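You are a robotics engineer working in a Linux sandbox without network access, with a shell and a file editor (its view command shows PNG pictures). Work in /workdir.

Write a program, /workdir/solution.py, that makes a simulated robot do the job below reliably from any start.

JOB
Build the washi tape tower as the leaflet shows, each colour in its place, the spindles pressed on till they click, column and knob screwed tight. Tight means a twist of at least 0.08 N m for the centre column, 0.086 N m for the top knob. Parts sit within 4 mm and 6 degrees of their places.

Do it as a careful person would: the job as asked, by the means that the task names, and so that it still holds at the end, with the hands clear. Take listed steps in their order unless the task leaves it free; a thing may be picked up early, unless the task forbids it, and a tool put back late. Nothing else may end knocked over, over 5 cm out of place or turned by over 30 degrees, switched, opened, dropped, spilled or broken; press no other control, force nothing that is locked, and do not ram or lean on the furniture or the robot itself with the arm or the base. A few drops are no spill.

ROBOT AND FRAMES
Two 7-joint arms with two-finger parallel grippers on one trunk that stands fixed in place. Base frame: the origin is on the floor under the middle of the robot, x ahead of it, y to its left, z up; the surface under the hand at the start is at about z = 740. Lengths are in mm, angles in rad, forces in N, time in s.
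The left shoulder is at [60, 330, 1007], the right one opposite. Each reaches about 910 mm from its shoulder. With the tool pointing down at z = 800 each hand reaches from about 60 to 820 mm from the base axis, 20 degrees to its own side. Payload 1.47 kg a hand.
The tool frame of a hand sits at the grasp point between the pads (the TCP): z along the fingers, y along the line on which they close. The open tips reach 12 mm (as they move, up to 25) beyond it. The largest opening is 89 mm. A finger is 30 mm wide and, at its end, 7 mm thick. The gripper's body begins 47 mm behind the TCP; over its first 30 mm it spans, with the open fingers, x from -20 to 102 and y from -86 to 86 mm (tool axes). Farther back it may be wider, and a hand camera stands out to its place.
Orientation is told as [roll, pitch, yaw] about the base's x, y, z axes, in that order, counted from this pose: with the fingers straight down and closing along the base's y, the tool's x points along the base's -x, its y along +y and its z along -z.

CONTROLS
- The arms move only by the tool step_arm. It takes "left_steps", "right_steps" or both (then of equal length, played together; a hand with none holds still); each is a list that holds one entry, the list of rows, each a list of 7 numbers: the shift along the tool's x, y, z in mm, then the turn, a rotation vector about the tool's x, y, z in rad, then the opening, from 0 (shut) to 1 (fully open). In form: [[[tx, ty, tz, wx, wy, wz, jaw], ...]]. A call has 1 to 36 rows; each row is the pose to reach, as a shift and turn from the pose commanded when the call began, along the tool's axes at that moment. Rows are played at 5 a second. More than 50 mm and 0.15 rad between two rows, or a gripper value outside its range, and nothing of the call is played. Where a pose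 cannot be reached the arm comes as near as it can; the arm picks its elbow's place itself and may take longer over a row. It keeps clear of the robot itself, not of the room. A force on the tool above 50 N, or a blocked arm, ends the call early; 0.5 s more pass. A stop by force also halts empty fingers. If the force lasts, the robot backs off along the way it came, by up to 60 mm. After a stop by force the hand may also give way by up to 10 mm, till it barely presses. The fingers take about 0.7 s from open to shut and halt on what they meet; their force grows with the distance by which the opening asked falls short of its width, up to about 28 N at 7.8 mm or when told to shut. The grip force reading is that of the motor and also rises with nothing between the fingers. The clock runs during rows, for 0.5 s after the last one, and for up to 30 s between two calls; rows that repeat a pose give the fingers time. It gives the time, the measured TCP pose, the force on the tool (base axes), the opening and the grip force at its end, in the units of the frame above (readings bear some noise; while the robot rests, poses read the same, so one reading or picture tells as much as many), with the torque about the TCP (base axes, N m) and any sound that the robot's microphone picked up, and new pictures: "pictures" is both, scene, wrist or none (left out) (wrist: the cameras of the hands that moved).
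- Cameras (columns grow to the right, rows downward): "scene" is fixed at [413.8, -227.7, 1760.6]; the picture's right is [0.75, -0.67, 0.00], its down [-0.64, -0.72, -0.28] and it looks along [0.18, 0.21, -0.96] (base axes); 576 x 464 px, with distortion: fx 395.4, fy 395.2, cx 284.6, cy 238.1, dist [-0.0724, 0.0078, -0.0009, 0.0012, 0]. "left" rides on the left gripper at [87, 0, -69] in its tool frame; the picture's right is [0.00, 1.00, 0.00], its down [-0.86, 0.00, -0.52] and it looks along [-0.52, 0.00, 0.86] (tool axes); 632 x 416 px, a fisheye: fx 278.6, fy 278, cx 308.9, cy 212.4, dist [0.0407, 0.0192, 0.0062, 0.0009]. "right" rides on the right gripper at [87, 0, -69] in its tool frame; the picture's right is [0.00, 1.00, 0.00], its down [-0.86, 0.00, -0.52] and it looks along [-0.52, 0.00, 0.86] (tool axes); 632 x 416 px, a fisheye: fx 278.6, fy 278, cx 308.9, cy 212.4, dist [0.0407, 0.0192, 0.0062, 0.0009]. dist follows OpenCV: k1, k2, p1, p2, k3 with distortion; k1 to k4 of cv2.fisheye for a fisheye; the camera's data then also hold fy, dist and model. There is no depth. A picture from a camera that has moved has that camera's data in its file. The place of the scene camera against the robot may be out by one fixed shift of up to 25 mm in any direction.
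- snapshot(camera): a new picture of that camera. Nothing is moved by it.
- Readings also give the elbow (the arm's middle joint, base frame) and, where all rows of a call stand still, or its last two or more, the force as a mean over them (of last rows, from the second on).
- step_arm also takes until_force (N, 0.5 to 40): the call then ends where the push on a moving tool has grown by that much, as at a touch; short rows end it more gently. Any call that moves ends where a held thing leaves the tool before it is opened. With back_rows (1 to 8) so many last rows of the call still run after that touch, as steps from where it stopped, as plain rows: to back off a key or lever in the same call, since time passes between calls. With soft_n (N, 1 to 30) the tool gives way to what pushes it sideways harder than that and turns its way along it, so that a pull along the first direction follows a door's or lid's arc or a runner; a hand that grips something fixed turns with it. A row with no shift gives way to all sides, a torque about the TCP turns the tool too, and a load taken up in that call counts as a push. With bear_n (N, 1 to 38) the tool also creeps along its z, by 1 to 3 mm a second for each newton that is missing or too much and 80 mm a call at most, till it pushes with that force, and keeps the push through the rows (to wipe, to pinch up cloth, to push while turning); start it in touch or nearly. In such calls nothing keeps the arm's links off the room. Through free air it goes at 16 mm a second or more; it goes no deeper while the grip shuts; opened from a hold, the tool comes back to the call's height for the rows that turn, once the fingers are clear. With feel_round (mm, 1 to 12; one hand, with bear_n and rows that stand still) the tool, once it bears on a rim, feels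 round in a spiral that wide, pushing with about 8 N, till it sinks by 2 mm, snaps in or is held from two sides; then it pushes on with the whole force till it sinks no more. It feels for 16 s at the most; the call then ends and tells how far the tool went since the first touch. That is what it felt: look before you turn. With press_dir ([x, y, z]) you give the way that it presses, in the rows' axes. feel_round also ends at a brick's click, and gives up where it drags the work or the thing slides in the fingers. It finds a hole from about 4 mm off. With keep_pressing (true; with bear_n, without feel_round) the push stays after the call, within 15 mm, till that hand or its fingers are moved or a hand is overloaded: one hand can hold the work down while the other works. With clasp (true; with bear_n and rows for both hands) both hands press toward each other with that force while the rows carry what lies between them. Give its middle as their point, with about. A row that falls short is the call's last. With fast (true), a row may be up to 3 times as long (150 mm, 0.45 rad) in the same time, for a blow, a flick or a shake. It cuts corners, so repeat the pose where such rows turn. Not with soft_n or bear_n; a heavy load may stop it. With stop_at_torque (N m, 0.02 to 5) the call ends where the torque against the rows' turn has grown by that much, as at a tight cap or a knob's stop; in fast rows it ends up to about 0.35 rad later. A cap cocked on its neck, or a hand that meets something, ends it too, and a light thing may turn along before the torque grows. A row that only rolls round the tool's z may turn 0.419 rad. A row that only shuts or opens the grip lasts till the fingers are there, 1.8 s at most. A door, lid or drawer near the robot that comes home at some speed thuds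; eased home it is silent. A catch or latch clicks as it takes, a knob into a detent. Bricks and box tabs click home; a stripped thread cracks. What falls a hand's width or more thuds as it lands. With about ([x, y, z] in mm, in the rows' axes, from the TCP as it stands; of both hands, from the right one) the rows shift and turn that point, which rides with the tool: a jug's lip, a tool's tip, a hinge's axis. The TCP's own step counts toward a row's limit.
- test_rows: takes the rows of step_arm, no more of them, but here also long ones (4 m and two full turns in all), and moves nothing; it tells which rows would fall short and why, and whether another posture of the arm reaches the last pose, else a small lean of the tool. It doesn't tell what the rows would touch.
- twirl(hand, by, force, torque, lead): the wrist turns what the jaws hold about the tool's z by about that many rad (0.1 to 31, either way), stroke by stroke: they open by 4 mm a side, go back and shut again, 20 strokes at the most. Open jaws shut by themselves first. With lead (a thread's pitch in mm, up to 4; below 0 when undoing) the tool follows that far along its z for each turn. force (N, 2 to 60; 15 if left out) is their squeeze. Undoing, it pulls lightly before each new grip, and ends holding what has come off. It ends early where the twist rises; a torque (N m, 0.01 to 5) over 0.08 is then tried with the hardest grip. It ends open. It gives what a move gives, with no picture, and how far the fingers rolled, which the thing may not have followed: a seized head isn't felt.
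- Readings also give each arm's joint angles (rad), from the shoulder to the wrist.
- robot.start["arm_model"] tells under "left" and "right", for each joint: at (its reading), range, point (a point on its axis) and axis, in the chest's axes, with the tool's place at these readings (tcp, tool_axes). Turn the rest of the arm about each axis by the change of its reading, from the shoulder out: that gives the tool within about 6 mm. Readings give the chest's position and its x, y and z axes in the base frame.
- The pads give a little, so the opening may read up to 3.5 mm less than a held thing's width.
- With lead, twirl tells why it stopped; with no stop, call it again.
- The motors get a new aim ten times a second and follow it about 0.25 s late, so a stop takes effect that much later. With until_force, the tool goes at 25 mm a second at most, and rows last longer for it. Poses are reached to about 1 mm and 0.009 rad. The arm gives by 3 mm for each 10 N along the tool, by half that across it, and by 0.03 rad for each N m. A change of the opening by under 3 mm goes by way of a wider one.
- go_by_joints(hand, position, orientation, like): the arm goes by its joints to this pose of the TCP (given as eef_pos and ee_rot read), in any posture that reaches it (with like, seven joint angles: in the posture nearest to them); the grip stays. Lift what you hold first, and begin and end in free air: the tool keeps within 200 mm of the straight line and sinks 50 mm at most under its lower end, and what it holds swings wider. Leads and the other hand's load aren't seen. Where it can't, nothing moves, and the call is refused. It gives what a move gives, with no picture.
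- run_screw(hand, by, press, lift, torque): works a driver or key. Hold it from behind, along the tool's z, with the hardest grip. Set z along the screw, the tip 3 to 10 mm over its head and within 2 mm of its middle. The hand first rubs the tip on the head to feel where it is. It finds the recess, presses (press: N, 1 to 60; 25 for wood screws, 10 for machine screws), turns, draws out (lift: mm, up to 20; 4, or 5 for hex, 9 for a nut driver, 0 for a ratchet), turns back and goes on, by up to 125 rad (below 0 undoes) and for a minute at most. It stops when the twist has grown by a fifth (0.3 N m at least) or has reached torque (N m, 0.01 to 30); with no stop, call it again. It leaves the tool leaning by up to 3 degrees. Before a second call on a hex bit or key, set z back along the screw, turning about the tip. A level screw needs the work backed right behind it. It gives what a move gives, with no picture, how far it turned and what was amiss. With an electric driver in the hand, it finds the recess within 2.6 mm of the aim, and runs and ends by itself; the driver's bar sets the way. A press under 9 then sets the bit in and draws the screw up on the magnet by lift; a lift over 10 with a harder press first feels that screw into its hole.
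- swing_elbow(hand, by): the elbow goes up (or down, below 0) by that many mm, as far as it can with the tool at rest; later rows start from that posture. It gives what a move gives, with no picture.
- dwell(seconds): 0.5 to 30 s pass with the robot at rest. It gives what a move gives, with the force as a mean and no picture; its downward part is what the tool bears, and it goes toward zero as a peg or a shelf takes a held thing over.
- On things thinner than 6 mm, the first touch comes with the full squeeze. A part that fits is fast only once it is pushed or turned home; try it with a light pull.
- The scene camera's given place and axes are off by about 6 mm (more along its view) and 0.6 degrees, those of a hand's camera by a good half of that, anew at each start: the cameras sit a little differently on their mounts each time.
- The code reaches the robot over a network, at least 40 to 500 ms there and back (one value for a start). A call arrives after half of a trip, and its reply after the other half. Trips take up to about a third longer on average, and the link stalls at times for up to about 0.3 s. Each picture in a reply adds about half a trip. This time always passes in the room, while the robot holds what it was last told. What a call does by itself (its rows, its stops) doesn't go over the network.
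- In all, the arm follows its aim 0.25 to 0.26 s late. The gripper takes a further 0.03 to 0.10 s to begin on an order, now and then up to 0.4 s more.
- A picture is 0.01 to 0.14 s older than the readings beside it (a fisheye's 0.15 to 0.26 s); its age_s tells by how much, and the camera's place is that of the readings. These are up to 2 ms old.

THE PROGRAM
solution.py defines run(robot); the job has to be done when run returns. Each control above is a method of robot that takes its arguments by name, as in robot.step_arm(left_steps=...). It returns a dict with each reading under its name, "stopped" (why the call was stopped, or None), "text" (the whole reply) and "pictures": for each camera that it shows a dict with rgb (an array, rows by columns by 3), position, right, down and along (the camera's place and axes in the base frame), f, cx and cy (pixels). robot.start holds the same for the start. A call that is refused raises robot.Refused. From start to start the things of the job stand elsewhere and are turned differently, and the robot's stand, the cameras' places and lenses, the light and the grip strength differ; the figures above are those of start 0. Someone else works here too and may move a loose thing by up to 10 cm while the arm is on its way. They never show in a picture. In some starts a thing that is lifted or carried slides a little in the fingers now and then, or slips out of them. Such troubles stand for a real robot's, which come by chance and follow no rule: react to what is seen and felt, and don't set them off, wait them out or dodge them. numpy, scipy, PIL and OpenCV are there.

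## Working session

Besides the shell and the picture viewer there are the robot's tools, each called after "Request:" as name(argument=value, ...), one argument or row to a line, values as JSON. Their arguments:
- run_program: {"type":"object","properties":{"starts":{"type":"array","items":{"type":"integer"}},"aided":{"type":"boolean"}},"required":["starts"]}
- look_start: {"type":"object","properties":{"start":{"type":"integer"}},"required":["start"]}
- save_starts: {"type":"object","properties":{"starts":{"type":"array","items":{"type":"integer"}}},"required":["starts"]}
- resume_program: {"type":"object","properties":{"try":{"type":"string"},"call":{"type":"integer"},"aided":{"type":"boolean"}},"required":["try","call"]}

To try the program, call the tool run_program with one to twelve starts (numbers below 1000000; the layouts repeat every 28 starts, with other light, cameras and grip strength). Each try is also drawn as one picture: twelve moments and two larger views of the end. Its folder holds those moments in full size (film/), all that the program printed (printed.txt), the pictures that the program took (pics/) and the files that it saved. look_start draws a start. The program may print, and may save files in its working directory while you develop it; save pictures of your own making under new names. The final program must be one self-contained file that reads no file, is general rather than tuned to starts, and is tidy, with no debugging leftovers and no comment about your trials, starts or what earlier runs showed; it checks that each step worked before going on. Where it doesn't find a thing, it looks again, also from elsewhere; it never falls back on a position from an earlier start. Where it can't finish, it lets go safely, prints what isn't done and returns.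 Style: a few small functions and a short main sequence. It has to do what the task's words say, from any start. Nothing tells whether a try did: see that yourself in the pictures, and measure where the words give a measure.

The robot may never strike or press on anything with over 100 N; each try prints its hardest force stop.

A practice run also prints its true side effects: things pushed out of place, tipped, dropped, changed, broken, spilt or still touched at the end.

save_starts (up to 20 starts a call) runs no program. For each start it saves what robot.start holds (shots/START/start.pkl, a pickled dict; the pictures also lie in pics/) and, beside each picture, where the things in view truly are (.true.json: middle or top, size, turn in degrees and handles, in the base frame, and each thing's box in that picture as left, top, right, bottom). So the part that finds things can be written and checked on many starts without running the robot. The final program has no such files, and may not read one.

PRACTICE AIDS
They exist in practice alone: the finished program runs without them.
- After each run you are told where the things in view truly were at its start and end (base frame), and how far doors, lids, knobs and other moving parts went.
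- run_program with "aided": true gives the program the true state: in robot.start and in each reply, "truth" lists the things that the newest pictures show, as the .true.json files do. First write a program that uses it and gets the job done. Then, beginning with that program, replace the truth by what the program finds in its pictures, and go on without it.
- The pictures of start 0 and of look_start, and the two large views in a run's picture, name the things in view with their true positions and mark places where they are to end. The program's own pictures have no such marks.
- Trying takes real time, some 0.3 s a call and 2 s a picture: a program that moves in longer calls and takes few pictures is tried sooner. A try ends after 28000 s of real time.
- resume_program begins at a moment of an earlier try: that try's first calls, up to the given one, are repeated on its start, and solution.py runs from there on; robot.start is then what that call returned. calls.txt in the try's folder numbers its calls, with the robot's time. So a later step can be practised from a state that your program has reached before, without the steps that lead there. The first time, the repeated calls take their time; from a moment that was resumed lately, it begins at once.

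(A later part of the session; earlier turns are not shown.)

Request:
run_program(
  starts=[0,2,4,5,6,7,8,10,11,12,21,23],
  aided=true,
)

```text
start 0: the program ran to its end; ended at 888 s after 315 calls; force stops 0; side effects: none; picture: runs/020_start0/film.png
truly, at the start (base frame, mm): tower base middle [632.0, -39.0, 767.0], turned -90.0 degrees; new washi roll middle [476.0, -11.0, 756.0], turned 125.0 degrees; new washi roll middle [602.0, 324.0, 747.0], turned -80.0 degrees; new washi roll middle [852.0, 208.0, 747.0], turned -13.0 degrees; new washi roll middle [767.0, 18.0, 756.0], turned -138.0 degrees; new washi roll middle [374.0, 214.0, 747.0], turned 173.0 degrees; new washi roll middle [723.0, 216.0, 756.0], turned -168.0 degrees; new washi roll middle [655.0, 230.0, 756.0], turned 111.0 degrees; new washi roll middle [519.0, 319.0, 747.0], turned 178.0 degrees; new washi roll middle [626.0, 158.0, 756.0], turned 138.0 degrees; three-armed crown middle [704.0, -211.0, 753.0], turned 31.0 degrees; brass collar middle [546.0, -278.0, 753.0], turned -79.0 degrees; centre column middle [476.0, -210.0, 790.0], turned -157.0 degrees; tape spindle middle [412.0, -152.0, 774.0], turned 66.0 degrees; tape spindle middle [482.0, -258.0, 782.0], turned 83.0 degrees; tape spindle middle [494.0, 81.0, 782.0], turned -2.0 degrees
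truly, at the end (base frame, mm): tower base middle [630.0, -39.0, 767.0], turned -90.0 degrees; new washi roll middle [656.0, 3.0, 795.0], turned -65.0 degrees; new washi roll middle [656.0, 4.0, 810.0], turned -37.0 degrees; new washi roll middle [581.0, -40.0, 780.0], turned -156.0 degrees; new washi roll middle [582.0, -39.0, 795.0], turned 162.0 degrees; new washi roll middle [581.0, -40.0, 810.0], turned 171.0 degrees; new washi roll middle [657.0, -82.0, 780.0], turned 75.0 degrees; new washi roll middle [656.0, -82.0, 795.0], turned -85.0 degrees; new washi roll middle [656.0, -83.0, 810.0], turned 113.0 degrees; three-armed crown middle [636.0, -28.0, 833.0], turned 151.0 degrees; brass collar middle [631.0, -39.0, 842.0], turned -51.0 degrees; centre column middle [630.0, -39.0, 814.0], turned -151.0 degrees; tape spindle middle [580.0, -40.0, 806.0], turned 65.0 degrees; tape spindle middle [655.0, 4.0, 806.0], turned 98.0 degrees; tape spindle middle [656.0, -82.0, 806.0], turned -74.0 degrees; top knob middle [630.0, -39.0, 859.0], turned 150.0 degrees
16 built; 1 setbacks

start 2: the program ran to its end; ended at 1020 s after 311 calls; force stops 0; side effects: none; picture: runs/020_start2/film.png
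truly, at the start (base frame, mm): tower base middle [624.0, -86.0, 767.0], turned 2.0 degrees; new washi roll middle [765.0, -82.0, 756.0], turned 116.0 degrees; new washi roll middle [661.0, 284.0, 747.0], turned -90.0 degrees; new washi roll middle [481.0, 185.0, 756.0], turned -10.0 degrees; new washi roll middle [742.0, 240.0, 756.0], turned 76.0 degrees; new washi roll middle [555.0, 327.0, 747.0], turned 56.0 degrees; new washi roll middle [641.0, 86.0, 756.0], turned 30.0 degrees; new washi roll middle [746.0, 8.0, 756.0], turned -2.0 degrees; new washi roll middle [486.0, -109.0, 756.0], turned 12.0 degrees; new washi roll middle [365.0, 63.0, 747.0], turned 154.0 degrees; three-armed crown middle [685.0, -244.0, 753.0], turned -90.0 degrees; brass collar middle [455.0, -288.0, 750.0], turned -45.0 degrees; centre column middle [535.0, -276.0, 790.0], turned 90.0 degrees; tape spindle middle [468.0, -378.0, 774.0], turned -98.0 degrees; tape spindle middle [468.0, -227.0, 782.0], turned -89.0 degrees; tape spindle middle [410.0, -106.0, 774.0], turned -150.0 degrees
truly, at the end (base frame, mm): tower base middle [624.0, -86.0, 767.0], turned 2.0 degrees; new washi roll middle [581.0, -62.0, 780.0], turned 100.0 degrees; new washi roll middle [580.0, -61.0, 795.0], turned -65.0 degrees; new washi roll middle [580.0, -62.0, 810.0], turned -35.0 degrees; new washi roll middle [626.0, -136.0, 780.0], turned 18.0 degrees; new washi roll middle [626.0, -136.0, 795.0], turned 17.0 degrees; new washi roll middle [627.0, -136.0, 810.0], turned -24.0 degrees; new washi roll middle [666.0, -60.0, 780.0], turned -87.0 degrees; new washi roll middle [667.0, -59.0, 795.0], turned 14.0 degrees; new washi roll middle [667.0, -59.0, 810.0], turned 133.0 degrees; three-armed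 crown middle [625.0, -98.0, 833.0], turned 2.0 degrees; brass collar middle [625.0, -86.0, 842.0], turned -87.0 degrees; centre column middle [624.0, -86.0, 814.0], turned 106.0 degrees; tape spindle middle [580.0, -62.0, 806.0], turned -77.0 degrees; tape spindle middle [667.0, -59.0, 806.0], turned -86.0 degrees; tape spindle middle [626.0, -136.0, 806.0], turned -126.0 degrees
16 built; 1 setbacks

start 4: the program ran to its end; ended at 1079 s after 323 calls; force stops 0; side effects: none; picture: runs/020_start4/film.png
truly, at the start (base frame, mm): tower base middle [632.0, -39.0, 767.0], turned -90.0 degrees; new washi roll middle [554.0, -165.0, 756.0], turned -24.0 degrees; new washi roll middle [615.0, 156.0, 756.0], turned 104.0 degrees; new washi roll middle [551.0, 226.0, 756.0], turned 162.0 degrees; new washi roll middle [799.0, 239.0, 752.0], turned 162.0 degrees; new washi roll middle [721.0, 227.0, 756.0], turned 147.0 degrees; new washi roll middle [732.0, 146.0, 756.0], turned 90.0 degrees; new washi roll middle [409.0, 14.0, 747.0], turned -147.0 degrees; new washi roll middle [448.0, 241.0, 753.0], turned -137.0 degrees; new washi roll middle [515.0, 95.0, 756.0], turned -38.0 degrees; three-armed crown middle [726.0, -236.0, 753.0], turned -15.0 degrees; brass collar middle [539.0, -386.0, 744.0], turned 163.0 degrees; centre column middle [417.0, -139.0, 781.0], turned -9.0 degrees; tape spindle middle [672.0, -331.0, 782.0], turned 27.0 degrees; tape spindle middle [626.0, -244.0, 782.0], turned 174.0 degrees; tape spindle middle [596.0, 85.0, 782.0], turned -133.0 degrees
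truly, at the end (base frame, mm): tower base middle [632.0, -39.0, 767.0], turned -90.0 degrees; new washi roll middle [658.0, 4.0, 780.0], turned -15.0 degrees; new washi roll middle [658.0, 3.0, 795.0], turned 53.0 degrees; new washi roll middle [657.0, 4.0, 810.0], turned -170.0 degrees; new washi roll middle [582.0, -40.0, 780.0], turned 161.0 degrees; new washi roll middle [583.0, -39.0, 795.0], turned 121.0 degrees; new washi roll middle [583.0, -40.0, 810.0], turned 71.0 degrees; new washi roll middle [658.0, -82.0, 780.0], turned 137.0 degrees; new washi roll middle [658.0, -82.0, 795.0], turned -46.0 degrees; new washi roll middle [658.0, -82.0, 810.0], turned -100.0 degrees; three-armed crown middle [639.0, -50.0, 833.0], turned 30.0 degrees; brass collar middle [633.0, -39.0, 842.0], turned -162.0 degrees; centre column middle [632.0, -39.0, 814.0], turned -12.0 degrees; tape spindle middle [657.0, 4.0, 806.0], turned 56.0 degrees; tape spindle middle [582.0, -39.0, 806.0], turned -163.0 degrees; tape spindle middle [657.0, -82.0, 806.0], turned 169.0 degrees
16 built; 0 setbacks

start 5: the program ran to its end; ended at 1088 s after 354 calls; force stops 0; side effects: none; picture: runs/020_start5/film.png
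truly, at the start (base frame, mm): tower base middle [632.0, -139.0, 767.0], turned -90.0 degrees; new washi roll middle [500.0, 175.0, 752.0], turned -30.0 degrees; new washi roll middle [732.0, -27.0, 756.0], turned 90.0 degrees; new washi roll middle [508.0, -142.0, 756.0], turned 2.0 degrees; new washi roll middle [666.0, 115.0, 756.0], turned -76.0 degrees; new washi roll middle [309.0, 6.0, 747.0], turned -40.0 degrees; new washi roll middle [391.0, 34.0, 747.0], turned 78.0 degrees; new washi roll middle [496.0, 77.0, 756.0], turned 33.0 degrees; new washi roll middle [423.0, -58.0, 747.0], turned -138.0 degrees; new washi roll middle [821.0, 200.0, 747.0], turned -69.0 degrees; three-armed crown middle [648.0, -438.0, 753.0], turned 106.0 degrees; brass collar middle [517.0, -45.0, 753.0], turned 1.0 degrees; centre column middle [364.0, -263.0, 781.0], turned -160.0 degrees; tape spindle middle [530.0, -424.0, 782.0], turned 69.0 degrees; tape spindle middle [407.0, -353.0, 754.0], turned 92.0 degrees; tape spindle middle [414.0, -246.0, 754.0], turned -97.0 degrees
truly, at the end (base frame, mm): tower base middle [632.0, -139.0, 767.0], turned -90.0 degrees; new washi roll middle [655.0, -95.0, 780.0], turned 148.0 degrees; new washi roll middle [656.0, -97.0, 795.0], turned 88.0 degrees; new washi roll middle [658.0, -95.0, 810.0], turned 6.0 degrees; new washi roll middle [583.0, -139.0, 780.0], turned -94.0 degrees; new washi roll middle [583.0, -138.0, 795.0], turned -72.0 degrees; new washi roll middle [582.0, -140.0, 810.0], turned 77.0 degrees; new washi roll middle [657.0, -183.0, 780.0], turned -31.0 degrees; new washi roll middle [656.0, -183.0, 795.0], turned -175.0 degrees; new washi roll middle [658.0, -183.0, 810.0], turned -95.0 degrees;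 three-armed crown middle [637.0, -128.0, 833.0], turned 150.0 degrees; brass collar middle [632.0, -139.0, 842.0], turned -18.0 degrees; centre column middle [632.0, -139.0, 814.0], turned -148.0 degrees; tape spindle middle [657.0, -182.0, 806.0], turned 43.0 degrees; tape spindle middle [656.0, -95.0, 806.0], turned 166.0 degrees; tape spindle middle [582.0, -139.0, 806.0], turned -39.0 degrees
16 built; 1 setbacks

start 6: the program ran to its end; ended at 1089 s after 330 calls; force stops 0; side effects: none; picture: runs/020_start6/film.png
truly, at the start (base frame, mm): tower base middle [632.0, 11.0, 767.0], turned -90.0 degrees; new washi roll middle [621.0, 263.0, 756.0], turned 8.0 degrees; new washi roll middle [526.0, 254.0, 756.0], turned 180.0 degrees; new washi roll middle [471.0, 167.0, 756.0], turned 52.0 degrees; new washi roll middle [851.0, 254.0, 747.0], turned -68.0 degrees; new washi roll middle [610.0, 400.0, 747.0], turned -160.0 degrees; new washi roll middle [762.0, 126.0, 756.0], turned -39.0 degrees; new washi roll middle [520.0, 371.0, 747.0], turned 85.0 degrees; new washi roll middle [446.0, -187.0, 753.0], turned -103.0 degrees; new washi roll middle [699.0, 288.0, 756.0], turned 121.0 degrees; three-armed crown middle [729.0, -237.0, 753.0], turned -166.0 degrees; brass collar middle [668.0, 165.0, 753.0], turned -56.0 degrees; centre column middle [553.0, -193.0, 790.0], turned 163.0 degrees; tape spindle middle [550.0, -355.0, 774.0], turned 128.0 degrees; tape spindle middle [412.0, -3.0, 774.0], turned 34.0 degrees; tape spindle middle [467.0, 53.0, 782.0], turned 76.0 degrees
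truly, at the end (base frame, mm): tower base middle [632.0, 11.0, 767.0], turned -90.0 degrees; new washi roll middle [658.0, 53.0, 780.0], turned 47.0 degrees; new washi roll middle [658.0, 54.0, 795.0], turned -157.0 degrees; new washi roll middle [658.0, 54.0, 810.0], turned 95.0 degrees; new washi roll middle [583.0, 12.0, 780.0], turned -90.0 degrees; new washi roll middle [582.0, 10.0, 795.0], turned 161.0 degrees; new washi roll middle [583.0, 11.0, 810.0], turned -46.0 degrees; new washi roll middle [658.0, -33.0, 780.0], turned 51.0 degrees; new washi roll middle [657.0, -33.0, 795.0], turned -117.0 degrees; new washi roll middle [657.0, -33.0, 810.0], turned 89.0 degrees; three-armed crown middle [639.0, 22.0, 833.0], turned 150.0 degrees; brass collar middle [632.0, 11.0, 842.0], turned -75.0 degrees; centre column middle [632.0, 11.0, 814.0], turned 177.0 degrees; tape spindle middle [657.0, 54.0, 806.0], turned 157.0 degrees; tape spindle middle [582.0, 11.0, 806.0], turned 13.0 degrees; tape spindle middle [657.0, -33.0, 806.0], turned 16.0 degrees
16 built; 0 setbacks

start 7: the program ran to its end; ended at 1013 s after 340 calls; force stops 0; side effects: none; picture: runs/020_start7/film.png
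truly, at the start (base frame, mm): tower base middle [632.0, -39.0, 767.0], turned -90.0 degrees; new washi roll middle [448.0, 179.0, 753.0], turned -99.0 degrees; new washi roll middle [356.0, 72.0, 747.0], turned -20.0 degrees; new washi roll middle [369.0, 228.0, 747.0], turned -28.0 degrees; new washi roll middle [742.0, 107.0, 756.0], turned 145.0 degrees; new washi roll middle [551.0, 143.0, 756.0], turned -8.0 degrees; new washi roll middle [880.0, 261.0, 747.0], turned -84.0 degrees; new washi roll middle [770.0, 10.0, 756.0], turned 27.0 degrees; new washi roll middle [416.0, -74.0, 747.0], turned -104.0 degrees; new washi roll middle [523.0, 270.0, 753.0], turned 162.0 degrees; three-armed crown middle [734.0, -227.0, 753.0], turned -176.0 degrees; brass collar middle [555.0, -181.0, 753.0], turned -11.0 degrees; centre column middle [600.0, -398.0, 781.0], turned -34.0 degrees; tape spindle middle [419.0, -144.0, 754.0], turned 95.0 degrees; tape spindle middle [555.0, -254.0, 782.0], turned 84.0 degrees; tape spindle middle [500.0, -68.0, 782.0], turned -112.0 degrees
truly, at the end (base frame, mm): tower base middle [632.0, -39.0, 767.0], turned -90.0 degrees; new washi roll middle [658.0, 4.0, 780.0], turned -59.0 degrees; new washi roll middle [657.0, 4.0, 795.0], turned -48.0 degrees; new washi roll middle [658.0, 4.0, 810.0], turned -83.0 degrees; new washi roll middle [583.0, -39.0, 780.0], turned 128.0 degrees; new washi roll middle [583.0, -39.0, 795.0], turned -20.0 degrees; new washi roll middle [583.0, -39.0, 810.0], turned -87.0 degrees; new washi roll middle [658.0, -82.0, 780.0], turned 95.0 degrees; new washi roll middle [658.0, -83.0, 795.0], turned -149.0 degrees; new washi roll middle [656.0, -83.0, 810.0], turned 76.0 degrees; three-armed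 crown middle [619.0, -38.0, 833.0], turned -90.0 degrees; brass collar middle [632.0, -39.0, 842.0], turned 3.0 degrees; centre column middle [632.0, -39.0, 814.0], turned -5.0 degrees; tape spindle middle [657.0, 4.0, 806.0], turned -105.0 degrees; tape spindle middle [582.0, -39.0, 806.0], turned 104.0 degrees; tape spindle middle [657.0, -82.0, 806.0], turned -155.0 degrees
16 built; 1 setbacks

start 8: the program ran to its end; ended at 972 s after 341 calls; force stops 0; side effects: none; picture: runs/020_start8/film.png
truly, at the start (base frame, mm): tower base middle [632.0, -139.0, 767.0], turned -90.0 degrees; new washi roll middle [579.0, 163.0, 755.0], turned 139.0 degrees; new washi roll middle [530.0, -267.0, 756.0], turned -146.0 degrees; new washi roll middle [707.0, 60.0, 756.0], turned 6.0 degrees; new washi roll middle [803.0, 246.0, 747.0], turned 135.0 degrees; new washi roll middle [400.0, 95.0, 747.0], turned -49.0 degrees; new washi roll middle [572.0, 237.0, 747.0], turned 49.0 degrees; new washi roll middle [599.0, 77.0, 756.0], turned -141.0 degrees; new washi roll middle [457.0, -19.0, 755.0], turned 139.0 degrees; new washi roll middle [694.0, 224.0, 747.0], turned 121.0 degrees; three-armed crown middle [382.0, -343.0, 744.0], turned -90.0 degrees; brass collar middle [586.0, -260.0, 753.0], turned -6.0 degrees; centre column middle [679.0, -320.0, 790.0], turned -135.0 degrees; tape spindle middle [415.0, -125.0, 774.0], turned 129.0 degrees; tape spindle middle [520.0, -335.0, 782.0], turned -170.0 degrees; tape spindle middle [440.0, -179.0, 774.0], turned -18.0 degrees
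truly, at the end (base frame, mm): tower base middle [631.0, -140.0, 767.0], turned -90.0 degrees; new washi roll middle [657.0, -95.0, 780.0], turned -43.0 degrees; new washi roll middle [658.0, -95.0, 795.0], turned -135.0 degrees; new washi roll middle [655.0, -96.0, 810.0], turned 20.0 degrees; new washi roll middle [583.0, -140.0, 780.0], turned 105.0 degrees; new washi roll middle [582.0, -139.0, 795.0], turned -80.0 degrees; new washi roll middle [581.0, -141.0, 810.0], turned 10.0 degrees; new washi roll middle [656.0, -182.0, 780.0], turned 169.0 degrees; new washi roll middle [656.0, -183.0, 795.0], turned 108.0 degrees; new washi roll middle [657.0, -182.0, 810.0], turned 84.0 degrees; three-armed crown middle [620.0, -140.0, 833.0], turned -90.0 degrees; brass collar middle [632.0, -139.0, 842.0], turned 4.0 degrees; centre column middle [631.0, -140.0, 814.0], turned -118.0 degrees; tape spindle middle [581.0, -139.0, 806.0], turned 118.0 degrees; tape spindle middle [657.0, -96.0, 806.0], turned -136.0 degrees; tape spindle middle [656.0, -183.0, 806.0], turned -24.0 degrees
16 built; 2 setbacks

start 10: the program ran to its end; ended at 1167 s after 363 calls; force stops 0; side effects: none; picture: runs/020_start10/film.png
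truly, at the start (base frame, mm): tower base middle [638.0, -47.0, 767.0], turned 87.0 degrees; new washi roll middle [698.0, 270.0, 747.0], turned 108.0 degrees; new washi roll middle [824.0, -22.0, 756.0], turned -18.0 degrees; new washi roll middle [758.0, 100.0, 756.0], turned -21.0 degrees; new washi roll middle [797.0, 195.0, 756.0], turned 130.0 degrees; new washi roll middle [552.0, 95.0, 756.0], turned -79.0 degrees; new washi roll middle [632.0, 164.0, 756.0], turned -48.0 degrees; new washi roll middle [491.0, -20.0, 752.0], turned 172.0 degrees; new washi roll middle [471.0, 209.0, 747.0], turned -101.0 degrees; new washi roll middle [627.0, 268.0, 747.0], turned -102.0 degrees; three-armed crown middle [782.0, -295.0, 753.0], turned 21.0 degrees; brass collar middle [618.0, 94.0, 753.0], turned 29.0 degrees; centre column middle [567.0, -438.0, 749.0], turned 178.0 degrees; tape spindle middle [412.0, -231.0, 774.0], turned -165.0 degrees; tape spindle middle [473.0, -148.0, 754.0], turned -88.0 degrees; tape spindle middle [519.0, -337.0, 782.0], turned -13.0 degrees
truly, at the end (base frame, mm): tower base middle [638.0, -47.0, 767.0], turned 87.0 degrees; new washi roll middle [612.0, -89.0, 780.0], turned 20.0 degrees; new washi roll middle [610.0, -89.0, 795.0], turned 32.0 degrees; new washi roll middle [611.0, -89.0, 810.0], turned -71.0 degrees; new washi roll middle [689.0, -50.0, 780.0], turned 104.0 degrees; new washi roll middle [689.0, -49.0, 795.0], turned -100.0 degrees; new washi roll middle [689.0, -49.0, 810.0], turned -63.0 degrees; new washi roll middle [616.0, -2.0, 780.0], turned 159.0 degrees; new washi roll middle [616.0, -3.0, 795.0], turned -122.0 degrees; new washi roll middle [616.0, -4.0, 810.0], turned -133.0 degrees;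 three-armed crown middle [650.0, -48.0, 833.0], turned 87.0 degrees; brass collar middle [637.0, -47.0, 842.0], turned 25.0 degrees; centre column middle [638.0, -47.0, 814.0], turned -116.0 degrees; tape spindle middle [615.0, -3.0, 806.0], turned 167.0 degrees; tape spindle middle [611.0, -89.0, 806.0], turned -153.0 degrees; tape spindle middle [688.0, -50.0, 806.0], turned 12.0 degrees
16 built; 2 setbacks

start 11: the program ran to its end; ended at 902 s after 288 calls; force stops 0; side effects: none; picture: runs/020_start11/film.png
truly, at the start (base frame, mm): tower base middle [632.0, -89.0, 767.0], turned -90.0 degrees; new washi roll middle [662.0, 280.0, 747.0], turned -8.0 degrees; new washi roll middle [762.0, 23.0, 756.0], turned -30.0 degrees; new washi roll middle [607.0, 75.0, 756.0], turned 142.0 degrees; new washi roll middle [663.0, 149.0, 756.0], turned -73.0 degrees; new washi roll middle [416.0, 131.0, 747.0], turned 23.0 degrees; new washi roll middle [772.0, -97.0, 756.0], turned -74.0 degrees; new washi roll middle [575.0, 286.0, 747.0], turned -76.0 degrees; new washi roll middle [599.0, -225.0, 756.0], turned 71.0 degrees; new washi roll middle [370.0, -90.0, 747.0], turned 95.0 degrees; three-armed crown middle [737.0, -318.0, 753.0], turned 86.0 degrees; brass collar middle [493.0, -354.0, 753.0], turned -176.0 degrees; centre column middle [476.0, 45.0, 790.0], turned 178.0 degrees; tape spindle middle [521.0, -123.0, 782.0], turned -168.0 degrees; tape spindle middle [650.0, -365.0, 782.0], turned 84.0 degrees; tape spindle middle [402.0, -198.0, 774.0], turned 141.0 degrees
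truly, at the end (base frame, mm): tower base middle [632.0, -89.0, 767.0], turned -90.0 degrees; new washi roll middle [658.0, -47.0, 780.0], turned -82.0 degrees; new washi roll middle [657.0, -46.0, 795.0], turned -98.0 degrees; new washi roll middle [658.0, -45.0, 810.0], turned 130.0 degrees; new washi roll middle [584.0, -89.0, 780.0], turned -89.0 degrees; new washi roll middle [582.0, -89.0, 795.0], turned 12.0 degrees; new washi roll middle [583.0, -88.0, 810.0], turned -66.0 degrees; new washi roll middle [659.0, -133.0, 780.0], turned -143.0 degrees; new washi roll middle [658.0, -132.0, 795.0], turned 38.0 degrees; new washi roll middle [657.0, -132.0, 810.0], turned 44.0 degrees; three-armed crown middle [639.0, -78.0, 833.0], turned 150.0 degrees; brass collar middle [633.0, -89.0, 842.0], turned -142.0 degrees; centre column middle [632.0, -89.0, 814.0], turned 166.0 degrees; tape spindle middle [657.0, -132.0, 806.0], turned 131.0 degrees; tape spindle middle [657.0, -46.0, 806.0], turned 106.0 degrees; tape spindle middle [582.0, -89.0, 806.0], turned 147.0 degrees
16 built; 0 setbacks

start 12: the program ran to its end; ended at 666 s after 249 calls; force stops 0; side effects: none; picture: runs/020_start12/film.png
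truly, at the start (base frame, mm): tower base middle [650.0, 98.0, 767.0], turned 93.0 degrees; new washi roll middle [666.0, 267.0, 756.0], turned -24.0 degrees; new washi roll middle [701.0, 441.0, 747.0], turned -70.0 degrees; new washi roll middle [492.0, 414.0, 747.0], turned 100.0 degrees; new washi roll middle [744.0, 363.0, 755.0], turned -159.0 degrees; new washi roll middle [371.0, 193.0, 747.0], turned -24.0 degrees; new washi roll middle [510.0, 341.0, 756.0], turned -43.0 degrees; new washi roll middle [431.0, -78.0, 747.0], turned -163.0 degrees; new washi roll middle [519.0, 149.0, 756.0], turned -61.0 degrees; new washi roll middle [411.0, 87.0, 747.0], turned -138.0 degrees; three-armed crown middle [685.0, -144.0, 753.0], turned -90.0 degrees; brass collar middle [694.0, -49.0, 753.0], turned -10.0 degrees; centre column middle [779.0, -179.0, 790.0], turned 48.0 degrees; tape spindle middle [570.0, -105.0, 782.0], turned 176.0 degrees; tape spindle middle [735.0, -231.0, 782.0], turned -162.0 degrees; tape spindle middle [499.0, 49.0, 782.0], turned 140.0 degrees
truly, at the end (base frame, mm): tower base middle [650.0, 98.0, 767.0], turned 92.0 degrees; new washi roll middle [633.0, 52.0, 826.0], turned 126.0 degrees; new washi roll middle [701.0, 441.0, 747.0], turned -70.0 degrees; new washi roll middle [492.0, 414.0, 747.0], turned 100.0 degrees; new washi roll middle [700.0, 99.0, 780.0], turned -119.0 degrees; new washi roll middle [371.0, 193.0, 747.0], turned -24.0 degrees; new washi roll middle [510.0, 341.0, 756.0], turned -43.0 degrees; new washi roll middle [624.0, 140.0, 780.0], turned 168.0 degrees; new washi roll middle [519.0, 149.0, 756.0], turned -61.0 degrees; new washi roll middle [411.0, 87.0, 747.0], turned -138.0 degrees;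 three-armed crown middle [685.0, -144.0, 753.0], turned -90.0 degrees; brass collar middle [694.0, -49.0, 753.0], turned -10.0 degrees; centre column middle [650.0, 98.0, 814.0], turned 102.0 degrees; tape spindle middle [700.0, 100.0, 806.0], turned -163.0 degrees; tape spindle middle [627.0, 54.0, 806.0], turned -140.0 degrees; tape spindle middle [623.0, 140.0, 806.0], turned 149.0 degrees
6 built; 16 setbacks

start 21: the program ran to its end; ended at 1091 s after 340 calls; force stops 0; side effects: none; picture: runs/020_start21/film.png
truly, at the start (base frame, mm): tower base middle [632.0, 11.0, 767.0], turned -90.0 degrees; new washi roll middle [755.0, -76.0, 756.0], turned -14.0 degrees; new washi roll middle [741.0, 285.0, 756.0], turned 95.0 degrees; new washi roll middle [716.0, 142.0, 756.0], turned 135.0 degrees; new washi roll middle [593.0, 355.0, 747.0], turned 20.0 degrees; new washi roll middle [682.0, 382.0, 747.0], turned -19.0 degrees; new washi roll middle [772.0, 381.0, 747.0], turned -67.0 degrees; new washi roll middle [428.0, 98.0, 747.0], turned -137.0 degrees; new washi roll middle [571.0, -150.0, 756.0], turned -168.0 degrees; new washi roll middle [338.0, 155.0, 747.0], turned 82.0 degrees; three-armed crown middle [684.0, -194.0, 753.0], turned -90.0 degrees; brass collar middle [494.0, -84.0, 753.0], turned 147.0 degrees; centre column middle [834.0, -212.0, 750.0], turned 91.0 degrees; tape spindle middle [355.0, -169.0, 774.0], turned 121.0 degrees; tape spindle middle [715.0, -332.0, 754.0], turned 178.0 degrees; tape spindle middle [617.0, 125.0, 782.0], turned 172.0 degrees
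truly, at the end (base frame, mm): tower base middle [631.0, 11.0, 767.0], turned -90.0 degrees; new washi roll middle [656.0, 54.0, 780.0], turned -4.0 degrees; new washi roll middle [656.0, 55.0, 795.0], turned 92.0 degrees; new washi roll middle [656.0, 55.0, 810.0], turned 170.0 degrees; new washi roll middle [580.0, 11.0, 780.0], turned -20.0 degrees; new washi roll middle [583.0, 11.0, 795.0], turned -53.0 degrees; new washi roll middle [582.0, 11.0, 810.0], turned -108.0 degrees; new washi roll middle [658.0, -32.0, 780.0], turned -164.0 degrees; new washi roll middle [658.0, -32.0, 795.0], turned -119.0 degrees; new washi roll middle [656.0, -31.0, 810.0], turned 85.0 degrees; three-armed crown middle [619.0, 12.0, 833.0], turned -90.0 degrees; centre column middle [631.0, 11.0, 814.0], turned 110.0 degrees; tape spindle middle [581.0, 11.0, 806.0], turned 127.0 degrees; tape spindle middle [656.0, 55.0, 806.0], turned 24.0 degrees; tape spindle middle [656.0, -32.0, 806.0], turned 160.0 degrees; top knob middle [631.0, 11.0, 859.0], turned 38.0 degrees
16 built; 0 setbacks

start 23: the program ran to its end; ended at 767 s after 293 calls; force stops 0; side effects: none; picture: runs/020_start23/film.png
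truly, at the start (base frame, mm): tower base middle [632.0, -39.0, 767.0], turned -90.0 degrees; new washi roll middle [605.0, 195.0, 756.0], turned -163.0 degrees; new washi roll middle [530.0, -182.0, 756.0], turned -144.0 degrees; new washi roll middle [709.0, 311.0, 747.0], turned -28.0 degrees; new washi roll middle [800.0, 214.0, 752.0], turned -179.0 degrees; new washi roll middle [322.0, 167.0, 747.0], turned 23.0 degrees; new washi roll middle [566.0, 282.0, 747.0], turned -99.0 degrees; new washi roll middle [393.0, 92.0, 747.0], turned 74.0 degrees; new washi roll middle [505.0, -280.0, 756.0], turned 120.0 degrees; new washi roll middle [510.0, -42.0, 756.0], turned -87.0 degrees; three-armed crown middle [553.0, -410.0, 744.0], turned 83.0 degrees; brass collar middle [414.0, -91.0, 744.0], turned 64.0 degrees; centre column middle [698.0, -332.0, 790.0], turned -38.0 degrees; tape spindle middle [447.0, -217.0, 774.0], turned 139.0 degrees; tape spindle middle [430.0, -38.0, 774.0], turned 144.0 degrees; tape spindle middle [419.0, -152.0, 754.0], turned 91.0 degrees
truly, at the end (base frame, mm): tower base middle [632.0, -39.0, 767.0], turned -90.0 degrees; new washi roll middle [605.0, 195.0, 756.0], turned -163.0 degrees; new washi roll middle [530.0, -182.0, 756.0], turned -144.0 degrees; new washi roll middle [709.0, 311.0, 747.0], turned -28.0 degrees; new washi roll middle [535.0, -124.0, 756.0], turned -178.0 degrees; new washi roll middle [322.0, 167.0, 747.0], turned 23.0 degrees; new washi roll middle [566.0, 282.0, 747.0], turned -99.0 degrees; new washi roll middle [656.0, -82.0, 780.0], turned 117.0 degrees; new washi roll middle [505.0, -280.0, 756.0], turned 120.0 degrees; new washi roll middle [510.0, -42.0, 756.0], turned -87.0 degrees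; three-armed crown middle [553.0, -410.0, 744.0], turned 83.0 degrees; brass collar middle [414.0, -91.0, 744.0], turned 64.0 degrees; centre column middle [632.0, -39.0, 814.0], turned -12.0 degrees; tape spindle middle [582.0, -39.0, 806.0], turned 150.0 degrees; tape spindle middle [657.0, -82.0, 806.0], turned 95.0 degrees; tape spindle middle [657.0, 4.0, 806.0], turned -153.0 degrees
5 built; 18 setbacks
```

```bash
cd /workdir && python rep.py 020
```

```text
== 020_start0 #315 t888 pick 0.51@v25 seat 0.30@v33 tower 0.37@d[0. lows 41 picks 16 twirl [19, 18, 16, 4]
     75 #60 SHORT [-0.5  0.5  4.2] [-0.002 -0.001 -0.   ] slack80
     79 #62 SHORT [ 0.9  1.5 -5.8] [-0.  0.  0.] slack68
     120 #91 SHORT [ 0.2 -0.1  4.2] [ 0.001  0.003 -0.001] slack38
     124 #93 SHORT [-1.2  1.  -6.5] [ 0. -0. -0.] slack26
     363 #257 !! Trying again: the crown does not go on.
== 020_start2 #311 t1020 pick 0.32@v55 seat 0.29@v36 tower 0.57@d[ lows 35 picks 17 twirl [19, 0, 18, 16, 4]
     76 #60 SHORT [ 0.6 -0.1  4.3] [ 0. -0. -0.] slack62
     97 #74 SHORT [0.  0.2 4.4] [-0.001  0.002  0.   ] slack126
     120 #90 SHORT [-0.7 -0.1  4.2] [-0.     0.002  0.   ] slack133
     394 #280 !! Trying again: the knob has shifted in the fingers.
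== 020_start4 #323 t1078 pick 0.46@v55 seat 0.32@v33 tower 0.52@d[0.5 lows 38 picks 19 twirl [18, 18, 16, 4]
     76 #60 SHORT [ 0.4 -0.2  4.6] [-0.002  0.001  0.002] slack75
     99 #75 SHORT [0.3 0.2 4.2] [-0.002 -0.001  0.   ] slack124
== 020_start5 #354 t1088 pick 0.50@v18 seat 0.29@v36 tower 0.51@d[ lows 42 picks 21 twirl [19, 0, 19, 16, 3]
     78 #62 SHORT [ 0.5 -0.1  4.6] [-0.003 -0.001 -0.   ] slack108
     82 #64 SHORT [-1.5  0.8 -5.8] [0. 0. 0.] slack94
     116 #89 !! Trying again: the spindle is not where it was.
     152 #117 SHORT [-0.3  0.3  5.6] [-0.001 -0.003  0.   ] slack20
     156 #119 SHORT [ 0.9  0.9 -7.6] [ 0. -0. -0.] slack9
     208 #159 SHORT [-0.1 -0.1  5. ] [-0.004 -0.    -0.001] slack28
     212 #161 SHORT [ 0.9  0.4 -6.1] [0. 0. 0.] slack18
== 020_start6 #330 t1088 pick 0.44@v55 seat 0.29@v39 tower 0.57@d[-0.1 lows 40 picks 19 twirl [19, 0, 18, 16, 4]
     128 #98 SHORT [-0.1  0.1  4.8] [0. 0. 0.] slack17
== 020_start7 #340 t1013 pick 0.47@v64 seat 0.22@v46 tower 0.54@d[0.3 lows 39 picks 19 twirl [18, 0, 19, 16, 4]
     93 #72 SHORT [ 0.4 -0.   4.6] [-0.  0.  0.] slack124
     97 #74 SHORT [-1.3  0.7 -5.7] [-0.  0.  0.] slack110
     154 #118 SHORT [0.6 0.1 4.3] [-0.002  0.001 -0.   ] slack42
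     158 #120 SHORT [-0.7  0.4 -5.7] [0.001 0.002 0.   ] slack30
     322 #233 !! Trying again: the black roll is not to be seen on its seat.
     335 #244 found 2 of 3 v47 knob[ 778. -129.]q0.50t3 collar[ 555. -181.]q0.63t0
== 020_start8 #341 t972 pick 0.52@v63 seat 0.19@v57 tower 0.53@d[-0.1 lows 38 picks 17 twirl [18, 18, 16, 6]
     104 #81 SHORT [0.2 0.4 4.5] [-0.002 -0.001 -0.   ] slack169
     132 #101 SHORT [0.9 0.6 4.9] [-0.002 -0.    -0.   ] slack92
     136 #103 SHORT [-2.6 -1.8 -5.4] [ 0.003 -0.006 -0.001] slack79
     160 #119 !! Trying again: the purple roll is not to be seen on its seat.
     171 #128 found 2 of 3 v25 orange roll[ 530. -267.]q0.57t0 collar[ 586. -260.]q0.61t0
     235 #174 SHORT [-2.4 -3.6 -0. ] [ 0.004 -0.008 -0.004] slack275
     421 #303 !! Trying again: the collar is not to be seen on its seat.
     432 #312 found 1 of 2 v58 knob[568. -16.]q0.54t0
== 020_start10 #363 t1166 pick 0.50@v67 seat 0.34@v44 tower 0.55@d[-0.1 lows 40 picks 22 twirl [19, 0, 19, 16, 4]
     103 #81 SHORT [0.7 0.  4.4] [-0.001 -0.002 -0.002] slack78
     107 #83 SHORT [ 0.4  0.3 -5.9] [-0. -0.  0.] slack65
     124 #94 SHORT [0.3 0.1 4.5] [-0.003  0.001 -0.   ] slack35
     128 #96 SHORT [-0.7 -1.4 -6.6] [-0.  0.  0.] slack22
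     179 #135 SHORT [0.1 0.2 4.3] [ 0.    -0.002  0.001] slack28
     415 #296 !! Trying again: the fingers did not get hold of the collar.
     463 #330 !! Trying again: the knob has shifted in the fingers.
== 020_start11 #288 t902 pick 0.43@v57 seat 0.33@v29 tower 0.56@d[-0. lows 37 picks 17 twirl [18, 18, 16, 4]
     74 #58 SHORT [-0.5  0.1  4.6] [0.001 0.002 0.   ] slack92
     94 #71 SHORT [ 0.  -0.1  4.2] [0.003 0.001 0.002] slack145
     118 #87 SHORT [ 0.7 -0.   4.6] [ 0.003 -0.001  0.002] slack62
     122 #89 SHORT [-0.5 -0.6 -5.5] [0.    0.004 0.   ] slack50
== 020_start12 #249 t666 pick 0.54@v18 seat 0.36@v29 tower 0.63@d[-0.2 lows 16 picks 8 twirl [18]
     88 #69 SHORT [ 0.3 -0.1  4.4] [-0.     0.003  0.   ] slack125
     92 #71 SHORT [-0.7  1.2 -6.1] [-0.     0.003  0.   ] slack111
     108 #81 SHORT [ 0.3 -0.   4.4] [0.    0.001 0.   ] slack43
     128 #94 SHORT [0.  0.  4.2] [-0.002 -0.001 -0.   ] slack39
     193 #137 !! Trying again: the red roll has shifted in the fingers.
     204 #145 !! Trying again: there is no place for the roll as it is held.
     214 #152 !! Trying again: there is no place for the roll as it is held.
     224 #159 !! Trying again: there is no place for the roll as it is held.
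     234 #166 !! Trying again: there is no place for the roll as it is held.
     244 #173 !! Trying again: there is no place for the roll as it is held.
     254 #180 !! Trying again: there is no place for the roll as it is held.
     264 #187 !! Trying again: there is no place for the roll as it is held.
     274 #194 !! Trying again: there is no place for the roll as it is held.
     283 #201 found 1 of 2 v56 collar[694. -49.]q0.58t0
     284 #201 !! Trying again: there is no place for the roll as it is held.
     294 #208 !! Trying again: there is no place for the roll as it is held.
     304 #215 !! Trying again: there is no place for the roll as it is held.
     314 #222 !! Trying again: there is no place for the roll as it is held.
     324 #229 !! Trying again: there is no place for the roll as it is held.
     334 #236 !! Trying again: there is no place for the roll as it is held.
     344 #243 !! Trying again: there is no place for the roll as it is held.
     345 #243 !! Stopped: the red roll could not be fitted. Not done: red roll, pink roll, white roll, orange roll, black roll, blue roll, yellow roll, crown, colla
== 020_start21 #340 t1091 pick 0.52@v63 seat 0.31@v32 tower 0.54@d[-0. lows 42 picks 20 twirl [19, 0, 19, 16, 4]
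     131 #102 SHORT [-0.4  0.5  4.9] [0. 0. 0.] slack98
     189 #146 SHORT [ 0.6 -0.5  4.5] [ 0.001  0.002 -0.   ] slack67
     193 #148 SHORT [-1.3  1.6 -5.3] [-0. -0.  0.] slack53
== 020_start23 #293 t767 pick 0.55@v22 seat 0.39@v39 tower 0.70@d[-0. lows 16 picks 10 twirl [18]
     77 #61 SHORT [ 0.5 -0.3  4.3] [ 0.002 -0.001  0.   ] slack76
     127 #98 heard: thud stopped in row 3 (left hand): the held thing left the tool; the commanded pose is now the measured one
     128 #98 !! Trying again: the spindle met something on its way down.
     184 #141 SHORT [ 0.1 -0.5  4.2] [-0.    -0.002  0.001] slack42
     188 #143 SHORT [ 0.2  1.7 -5.3] [-0.  0.  0.] slack30
     201 #151 !! Trying again: the purple roll has shifted in the fingers.
     243 #180 !! Trying again: the green roll has shifted in the fingers.
     255 #189 !! Trying again: there is no place for the roll as it is held.
     265 #196 !! Trying again: there is no place for the roll as it is held.
     275 #203 !! Trying again: there is no place for the roll as it is held.
     285 #210 !! Trying again: there is no place for the roll as it is held.
     295 #217 !! Trying again: there is no place for the roll as it is held.
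     305 #224 !! Trying again: there is no place for the roll as it is held.
     315 #231 !! Trying again: there is no place for the roll as it is held.
     325 #238 !! Trying again: there is no place for the roll as it is held.
     335 #245 !! Trying again: there is no place for the roll as it is held.
     345 #252 !! Trying again: there is no place for the roll as it is held.
     355 #259 !! Trying again: there is no place for the roll as it is held.
     365 #266 !! Trying again: there is no place for the roll as it is held.
     375 #273 !! Trying again: there is no place for the roll as it is held.
     385 #280 !! Trying again: there is no place for the roll as it is held.
     395 #287 !! Trying again: there is no place for the roll as it is held.
     396 #287 !! Stopped: the green roll could not be fitted. Not done: green roll, red roll, pink roll, white roll, orange roll, black roll, blue roll, yellow roll
```

```bash
cd /workdir; sed -n '182,196p;345,352p' runs/020_start12/trace.txt | cut -c1-250; echo; grep -n -e ' load ' -e ' pick ' runs/020_start12/trace.txt | cut -c1-140|head -18; echo; sed -n '118,142p' runs/020_start23/trace.txt | cut -c1-200;  grep -n -e ' load ' runs/020_start23/trace.txt | cut -c1-140
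```

```text
  seat #131 v29 green roll l [701.  99. 781.] q0.36 d1.5 err[0.5 0.3 0.5] tilt0/0 lean0
STEP red roll #131 cpu56
      #132 t413 l 10  [665.3, 266.8, 896.1] w 61.9 F [0.4, -0.4, 0.4] j [ 0.1  0.5 -0.   1.5  0.   1.1  0. ] left joints allow a turn about the tool's z of: [3.316, -3.316]
 pick #132 v30 red roll l [666. 267. 757.] q0.70 d0.4 err[-0.   0.1  0.5] tilt0/0 lean0
      #133 t418 l 4 uf [667.1, 267.8, 773.0] w 61.9 F [0.4, -0.5, 0.7] j [ 0.1  0.7 -0.   1.6  0.   0.8  0. ] left joints allow a turn about the tool's z of: [3.491, -3.491]
      #134 t420 l 1  [666.1, 268.0, 773.1] w 42.6 F [0.8, 0.4, 0.9] j [ 0.1  0.7 -0.   1.6  0.   0.8  0. ] left joints allow a turn about the tool's z of: [3.491, -3.491]
      #135 t421 l 3  [666.0, 268.1, 896.4] w 42.6 F [-0.4, 0.9, -0.3] j [ 0.1  0.5 -0.   1.5  0.   1.1  0. ] left joints allow a turn about the tool's z of: [3.316, -3.316]
      #136 t423 l go_by_joints  [666.2, 267.8, 896.4] w 42.6 F [0.5, -0.3, -0.4] j [ 0.1  0.5 -0.   1.5  0.   1.1  1. ]
      #137 t426 l 9  [626.5, 54.5, 897.7] w 42.6 F [-0.3, -0.2, 0.0] j [ 0.4  0.6  0.1  1.4 -0.1  1.1  1.1] left joints allow a turn about the tool's z of: [4.538, -2.269]
  load #137 v31 red roll w42.6 su0.35/0.48 d[-0.4 -0.  -0.7] r-3.0 err[0.1 0.2 0.8] tilt3/0
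  tower su0.81 d[0.3 0. ] r-0.1 err[-0.   0.3 -0. ] tilt0/0
!! Trying again: the red roll has shifted in the fingers.
      #138 t427 l 1  [626.5, 54.5, 897.7] w 42.6 F [-0.5, 0.4, 0.3] j [ 0.4  0.6  0.1  1.4 -0.1  1.1  1.1] left joints allow a turn about the tool's z of: [4.538, -2.269]
      #139 t428 l 1  [627.9, 55.1, 927.7] w 42.6 F [0.1, -0.1, -1.7] j [ 0.4  0.6  0.1  1.3 -0.1  1.2  1.1] left joints allow a turn about the tool's z of: [4.363, -2.094]
      #140 t431 l go_by_joints  [627.1, 54.8, 927.3] w 42.6 F [-0.5, 0.7, -0.3] j [ 0.4  0.6  0.   1.3 -0.   1.2 -1.2]
!! Stopped: the red roll could not be fitted. Not done: red roll, pink roll, white roll, orange roll, black roll, blue roll, yellow roll, crown, collar, knob.
      #244 t655 l 5 uf [626.5, 54.3, 855.0] w 42.6 F [-0.7, 0.4, 0.2] j [ 0.6  0.5 -0.2  1.7  0.1  0.7  3. ] left joints allow a turn about the tool's z of: [6.283, -0.524] stopped in row 3 (left hand): the force on the tool changed by as much as was
      #245 t656 l 1  [626.6, 54.2, 855.1] w 52.1 F [0.2, 0.2, -1.5] j [ 0.6  0.5 -0.2  1.7  0.1  0.7  3. ] left joints allow a turn about the tool's z of: [6.283, -0.524]
      #246 t658 l 1  [626.3, 54.7, 895.4] w 52.1 F [0.6, -0.6, -1.0] j [ 0.6  0.5 -0.2  1.7  0.1  0.8  3. ] left joints allow a turn about the tool's z of: [6.283, -0.524]
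      #247 t659 l 1  [626.7, 53.9, 930.7] w 52.1 F [0.1, 0.0, 0.5] j [ 0.6  0.4 -0.2  1.6  0.1  0.9  3. ] left joints allow a turn about the tool's z of: [6.283, -0.175]
      #248 t663 l go_by_joints  [626.9, 54.4, 929.3] w 52.1 F [0.4, -0.2, 0.6] j [ 0.4  0.4  0.   1.6 -0.   0.9  0. ]
      #249 t666 l 10  [349.3, 368.7, 990.2] w 52.1 F [0.1, -0.3, -0.2] j [ 0.1 -0.7 -0.2  2.5 -0.1  1.3  0.1] left joints allow a turn about the tool's z of: [4.363, -4.363]

35: pick #30 v14 column r [ 779. -179.  790.] q0.62 d0.1 err[-0.2  0.2  0.3] tilt0/0 lean11
40:  load #34 v15 column w18.0 su0.64/0.65 d[-0.2  0.1 -0. ] r-0.1 err[-0.4  0.1 -0.4] tilt0/0
49: pick #41 v16 column l [380.   0. 781.] q0.67 d0.4 err[-0.4  0.1  0.3] tilt0/0 lean0
54:  load #45 v17 column w18.1 su0.82/0.84 d[-0.6  0.  -0. ] r-0.0 err[-0.3 -0.  -0.1] tilt0/1
71: pick #57 v18 spindle l [499.  50. 782.] q0.54 d0.7 err[-0.2  0.5  0.1] tilt1/0 lean1
76:  load #61 v19 spindle w27.2 su0.74/0.77 d[-0.5  0.  -0. ] r0.1 err[-0.7  0.6 -0.8] tilt0/1
96: pick #73 v20 spindle l [ 570. -105.  783.] q0.58 d0.2 err[0.2 0.3 0.6] tilt0/0 lean0
101:  load #77 v21 spindle w27.9 su0.73/0.80 d[-0.4 -0.  -0. ] r-0.1 err[-0.2  0.  -0.3] tilt0/0
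116: pick #86 v22 spindle r [ 735. -231.  783.] q0.66 d0.1 err[0.1 0.3 0.7] tilt0/0 lean0
121:  load #90 v23 spindle w27.7 su0.68/0.73 d[-0.4  0.  -0. ] r-0.1 err[ 0.   0.3 -0.2] tilt1/1
137: pick #100 v24 purple roll l [431. -78. 747.] q0.72 d0.2 err[-0.4  0.1  0.5] tilt0/0 lean0
143:  load #105 v25 purple roll w42.3 su0.62/0.66 d[-0.3 -0.  -0. ] r-0.1 err[ 0.1  0.7 -0.3] tilt0/0
158: pick #114 v27 green roll l [744. 364. 753.] q0.68 d0.3 err[-0.1  0.5 -1. ] tilt21/20 lean18
165:  load #120 v28 green roll w43.1 su0.57/0.62 d[-0.9 -0.  -0. ] r-0.1 err[-1.7  1.4 -2.2] tilt0/1
185: pick #132 v30 red roll l [666. 267. 757.] q0.70 d0.4 err[-0.   0.1  0.5] tilt0/0 lean0
191:  load #137 v31 red roll w42.6 su0.35/0.48 d[-0.4 -0.  -0.7] r-3.0 err[0.1 0.2 0.8] tilt3/0

      #91 t310 l 16  [503.4, 89.3, 895.6] w 45.9 F [0.3, -0.4, 0.2] j [-0.1  0.3  1.   2.2 -1.3  1.2  1.9] left joints allow a turn about the tool's z of: [4.887, -1.222]
 pick #91 v22 spindle l [521. 100. 762.] q0.55 d1.5 err[-0.4 -0.1 -1.4] tilt94/90 lean47
      #92 t315 l 4 uf [504.9, 89.8, 785.7] w 45.9 F [0.8, -0.3, 0.3] j [ 0.1  0.6  0.8  2.2 -1.6  1.3  2.2] left joints allow a turn about the tool's z of: [5.236, -0.873]
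      #93 t317 l 1  [504.8, 89.8, 785.7] w 27.8 F [0.1, 0.3, 0.5] j [ 0.1  0.6  0.8  2.2 -1.6  1.3  2.2] left joints allow a turn about the tool's z of: [5.236, -0.873]
      #94 t318 l 4  [501.1, 91.2, 920.9] w 27.8 F [0.3, 0.2, -0.1] j [-0.1  0.2  1.   2.2 -1.2  1.2  1.9] left joints allow a turn about the tool's z of: [4.887, -1.222]
      #95 t320 l 7  [502.8, 92.1, 921.5] w 27.8 F [-0.3, 0.0, -0.7] j [-0.3 -0.1  0.8  2.4  0.1  0.4  0.7] left joints allow a turn about the tool's z of: [3.665, -2.967]
      #96 t322 l go_by_joints  [502.2, 91.3, 921.2] w 27.8 F [1.1, 0.1, -0.3] j [ 0.4 -0.   0.   2.4 -0.   0.4  0.8]
      #97 t326 l 14  [543.6, 129.2, 922.2] w 27.8 F [0.5, 0.2, -0.1] j [0.2 0.8 0.  1.1 0.4 1.9 0.6] left joints allow a turn about the tool's z of: [4.363, -2.618]
  load #97 v23 spindle w27.8 su0.49/0.54 d[ 0.2 -0.   0. ] r0.0 err[-0.8  0.5  0.5] tilt0/4
      #98 t329 l 4 uf [543.8, 129.7, 878.2] w 0.1 F [0.0, -0.1, -0.8] j [ 0.2  0.8 -0.   1.1  0.4  1.8  0.5] left joints allow a turn about the tool's z of: [4.189, -2.618] heard: thud stopped in row 
!! Trying again: the spindle met something on its way down.
      #99 t330 l 1  [543.7, 129.7, 878.3] w 0.1 F [0.6, -0.4, 0.2] j [ 0.2  0.8 -0.   1.1  0.4  1.8  0.5] left joints allow a turn about the tool's z of: [4.189, -2.618]
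      #100 t331 l 1  [543.7, 129.7, 878.3] w 9.8 F [1.2, 0.5, -0.2] j [ 0.2  0.8 -0.   1.1  0.4  1.8  0.5] left joints allow a turn about the tool's z of: [4.189, -2.618]
      #101 t332 l 1  [543.3, 129.6, 895.7] w 9.8 F [-0.7, 0.1, -0.2] j [ 0.2  0.8 -0.   1.1  0.4  1.9  0.6] left joints allow a turn about the tool's z of: [4.363, -2.618]
      #102 t333 l 1  [543.7, 130.3, 930.3] w 9.8 F [-0.2, 0.5, -0.7] j [ 0.2  0.8 -0.   1.1  0.4  2.   0.6] left joints allow a turn about the tool's z of: [4.363, -2.618]
      #103 t335 l 7  [543.3, 129.5, 931.0] w 9.8 F [-0.1, 0.2, 0.3] j [ 0.5  0.2 -0.1  1.9  0.   1.   0.8] left joints allow a turn about the tool's z of: [3.84, -2.269]
      #104 t338 l go_by_joints  [543.4, 129.7, 929.8] w 9.8 F [0.5, 0.4, 0.0] j [ 0.3  0.2  0.1  1.9 -0.   1.  -1.2]
      #105 t340 l 6  [543.9, 129.7, 960.5] w 88.4 F [0.8, 0.5, 0.0] j [ 0.3  0.1  0.1  2.1  0.   0.8 -1.2] left joints allow a turn about the tool's z of: [1.745, -4.189]
      #106 t342 l go_by_joints  [543.9, 129.7, 960.4] w 88.4 F [-0.2, 0.7, -0.4] j [ 0.3  0.1  0.1  2.1 -0.   0.8  0. ]
      #107 t344 l 5  [543.6, 129.5, 960.1] w 88.4 F [0.5, 0.2, -0.2] j [ 0.3  0.   0.1  2.1 -0.   0.8  0. ] left joints allow a turn about the tool's z of: [2.967, -2.967]
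      #108 t346 l go_by_joints  [543.5, 129.3, 959.9] w 88.4 F [-0.3, -0.4, -0.4] j [ 0.4  0.1  0.   2.1 -0.   0.8  1.2]
      #109 t348 l 5  [543.4, 129.5, 960.0] w 88.4 F [0.3, 0.5, -0.4] j [0.4 0.  0.  2.1 0.  0.8 1.2] left joints allow a turn about the tool's z of: [4.189, -1.745]
 found 2 of 2 v24 spindle[472. 122.]q0.67t91 red roll[605. 196.]q0.67t0
      #110 t352 l go_by_joints  [543.5, 129.4, 959.9] w 88.4 F [-0.2, -0.3, 0.2] j [ 0.3  0.   0.1  2.1 -0.   0.8  0.5]
      #111 t354 l 7  [463.2, 121.6, 896.7] w 46.0 F [0.0, 0.7, 0.3] j [ 0.4  0.   0.1  2.2 -0.   0.9  0.5] left joints allow a turn about the tool's z of: [3.491, -2.443]
40:  load #34 v15 column w17.7 su0.65/0.66 d[-0.4  0.  -0. ] r-0.0 err[-0.1 -0.2 -0.3] tilt0/0
63:  load #51 v17 spindle w27.5 su0.86/0.88 d[-0.5  0.1 -0. ] r-0.1 err[-0.6  0.5 -0.3] tilt1/0
90:  load #70 v19 spindle w27.3 su0.57/0.64 d[-0.5  0.1 -0. ] r-0.0 err[-0.7  0.2  0.4] tilt0/1
109:  load #83 v21 spindle w26.7 su0.52/0.76 d[-0.7  0.   1.9] r0.0 err[-1.3 -0.4 -0. ] tilt90/89
126:  load #97 v23 spindle w27.8 su0.49/0.54 d[ 0.2 -0.   0. ] r0.0 err[-0.8  0.5  0.5] tilt0/4
148:  load #115 v28 spindle w26.9 su0.61/0.78 d[-1.5  0.   0.7] r-2.0 err[-1.1 -1.1 -0.9] tilt88/90
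160:  load #124 v30 spindle w28.4 su0.56/0.54 d[-0.1 -0.   0. ] r0.0 err[ 0.1 -0.3  0.2] tilt0/3
174:  load #135 v32 spindle w27.8 su0.78/0.80 d[-0.5  0.2 -0. ] r-0.1 err[0.3 1.2 0.2] tilt0/0
199:  load #151 v34 purple roll w43.7 su0.65/0.69 d[-0.6  0.  -0. ] r-0.0 err[-0.4 -0.6 -0.3] tilt0/0
212:  load #159 v38 purple roll w43.7 su0.68/0.68 d[-0.2  0.1  0. ] r-0.1 err[ 0.1 -0.6 -0.5] tilt0/0
241:  load #180 v41 green roll w43.3 su0.44/0.70 d[ 0.5 -0.  -1.8] r-2.9 err[ 0.5 -0.   0.7] tilt3/4
```

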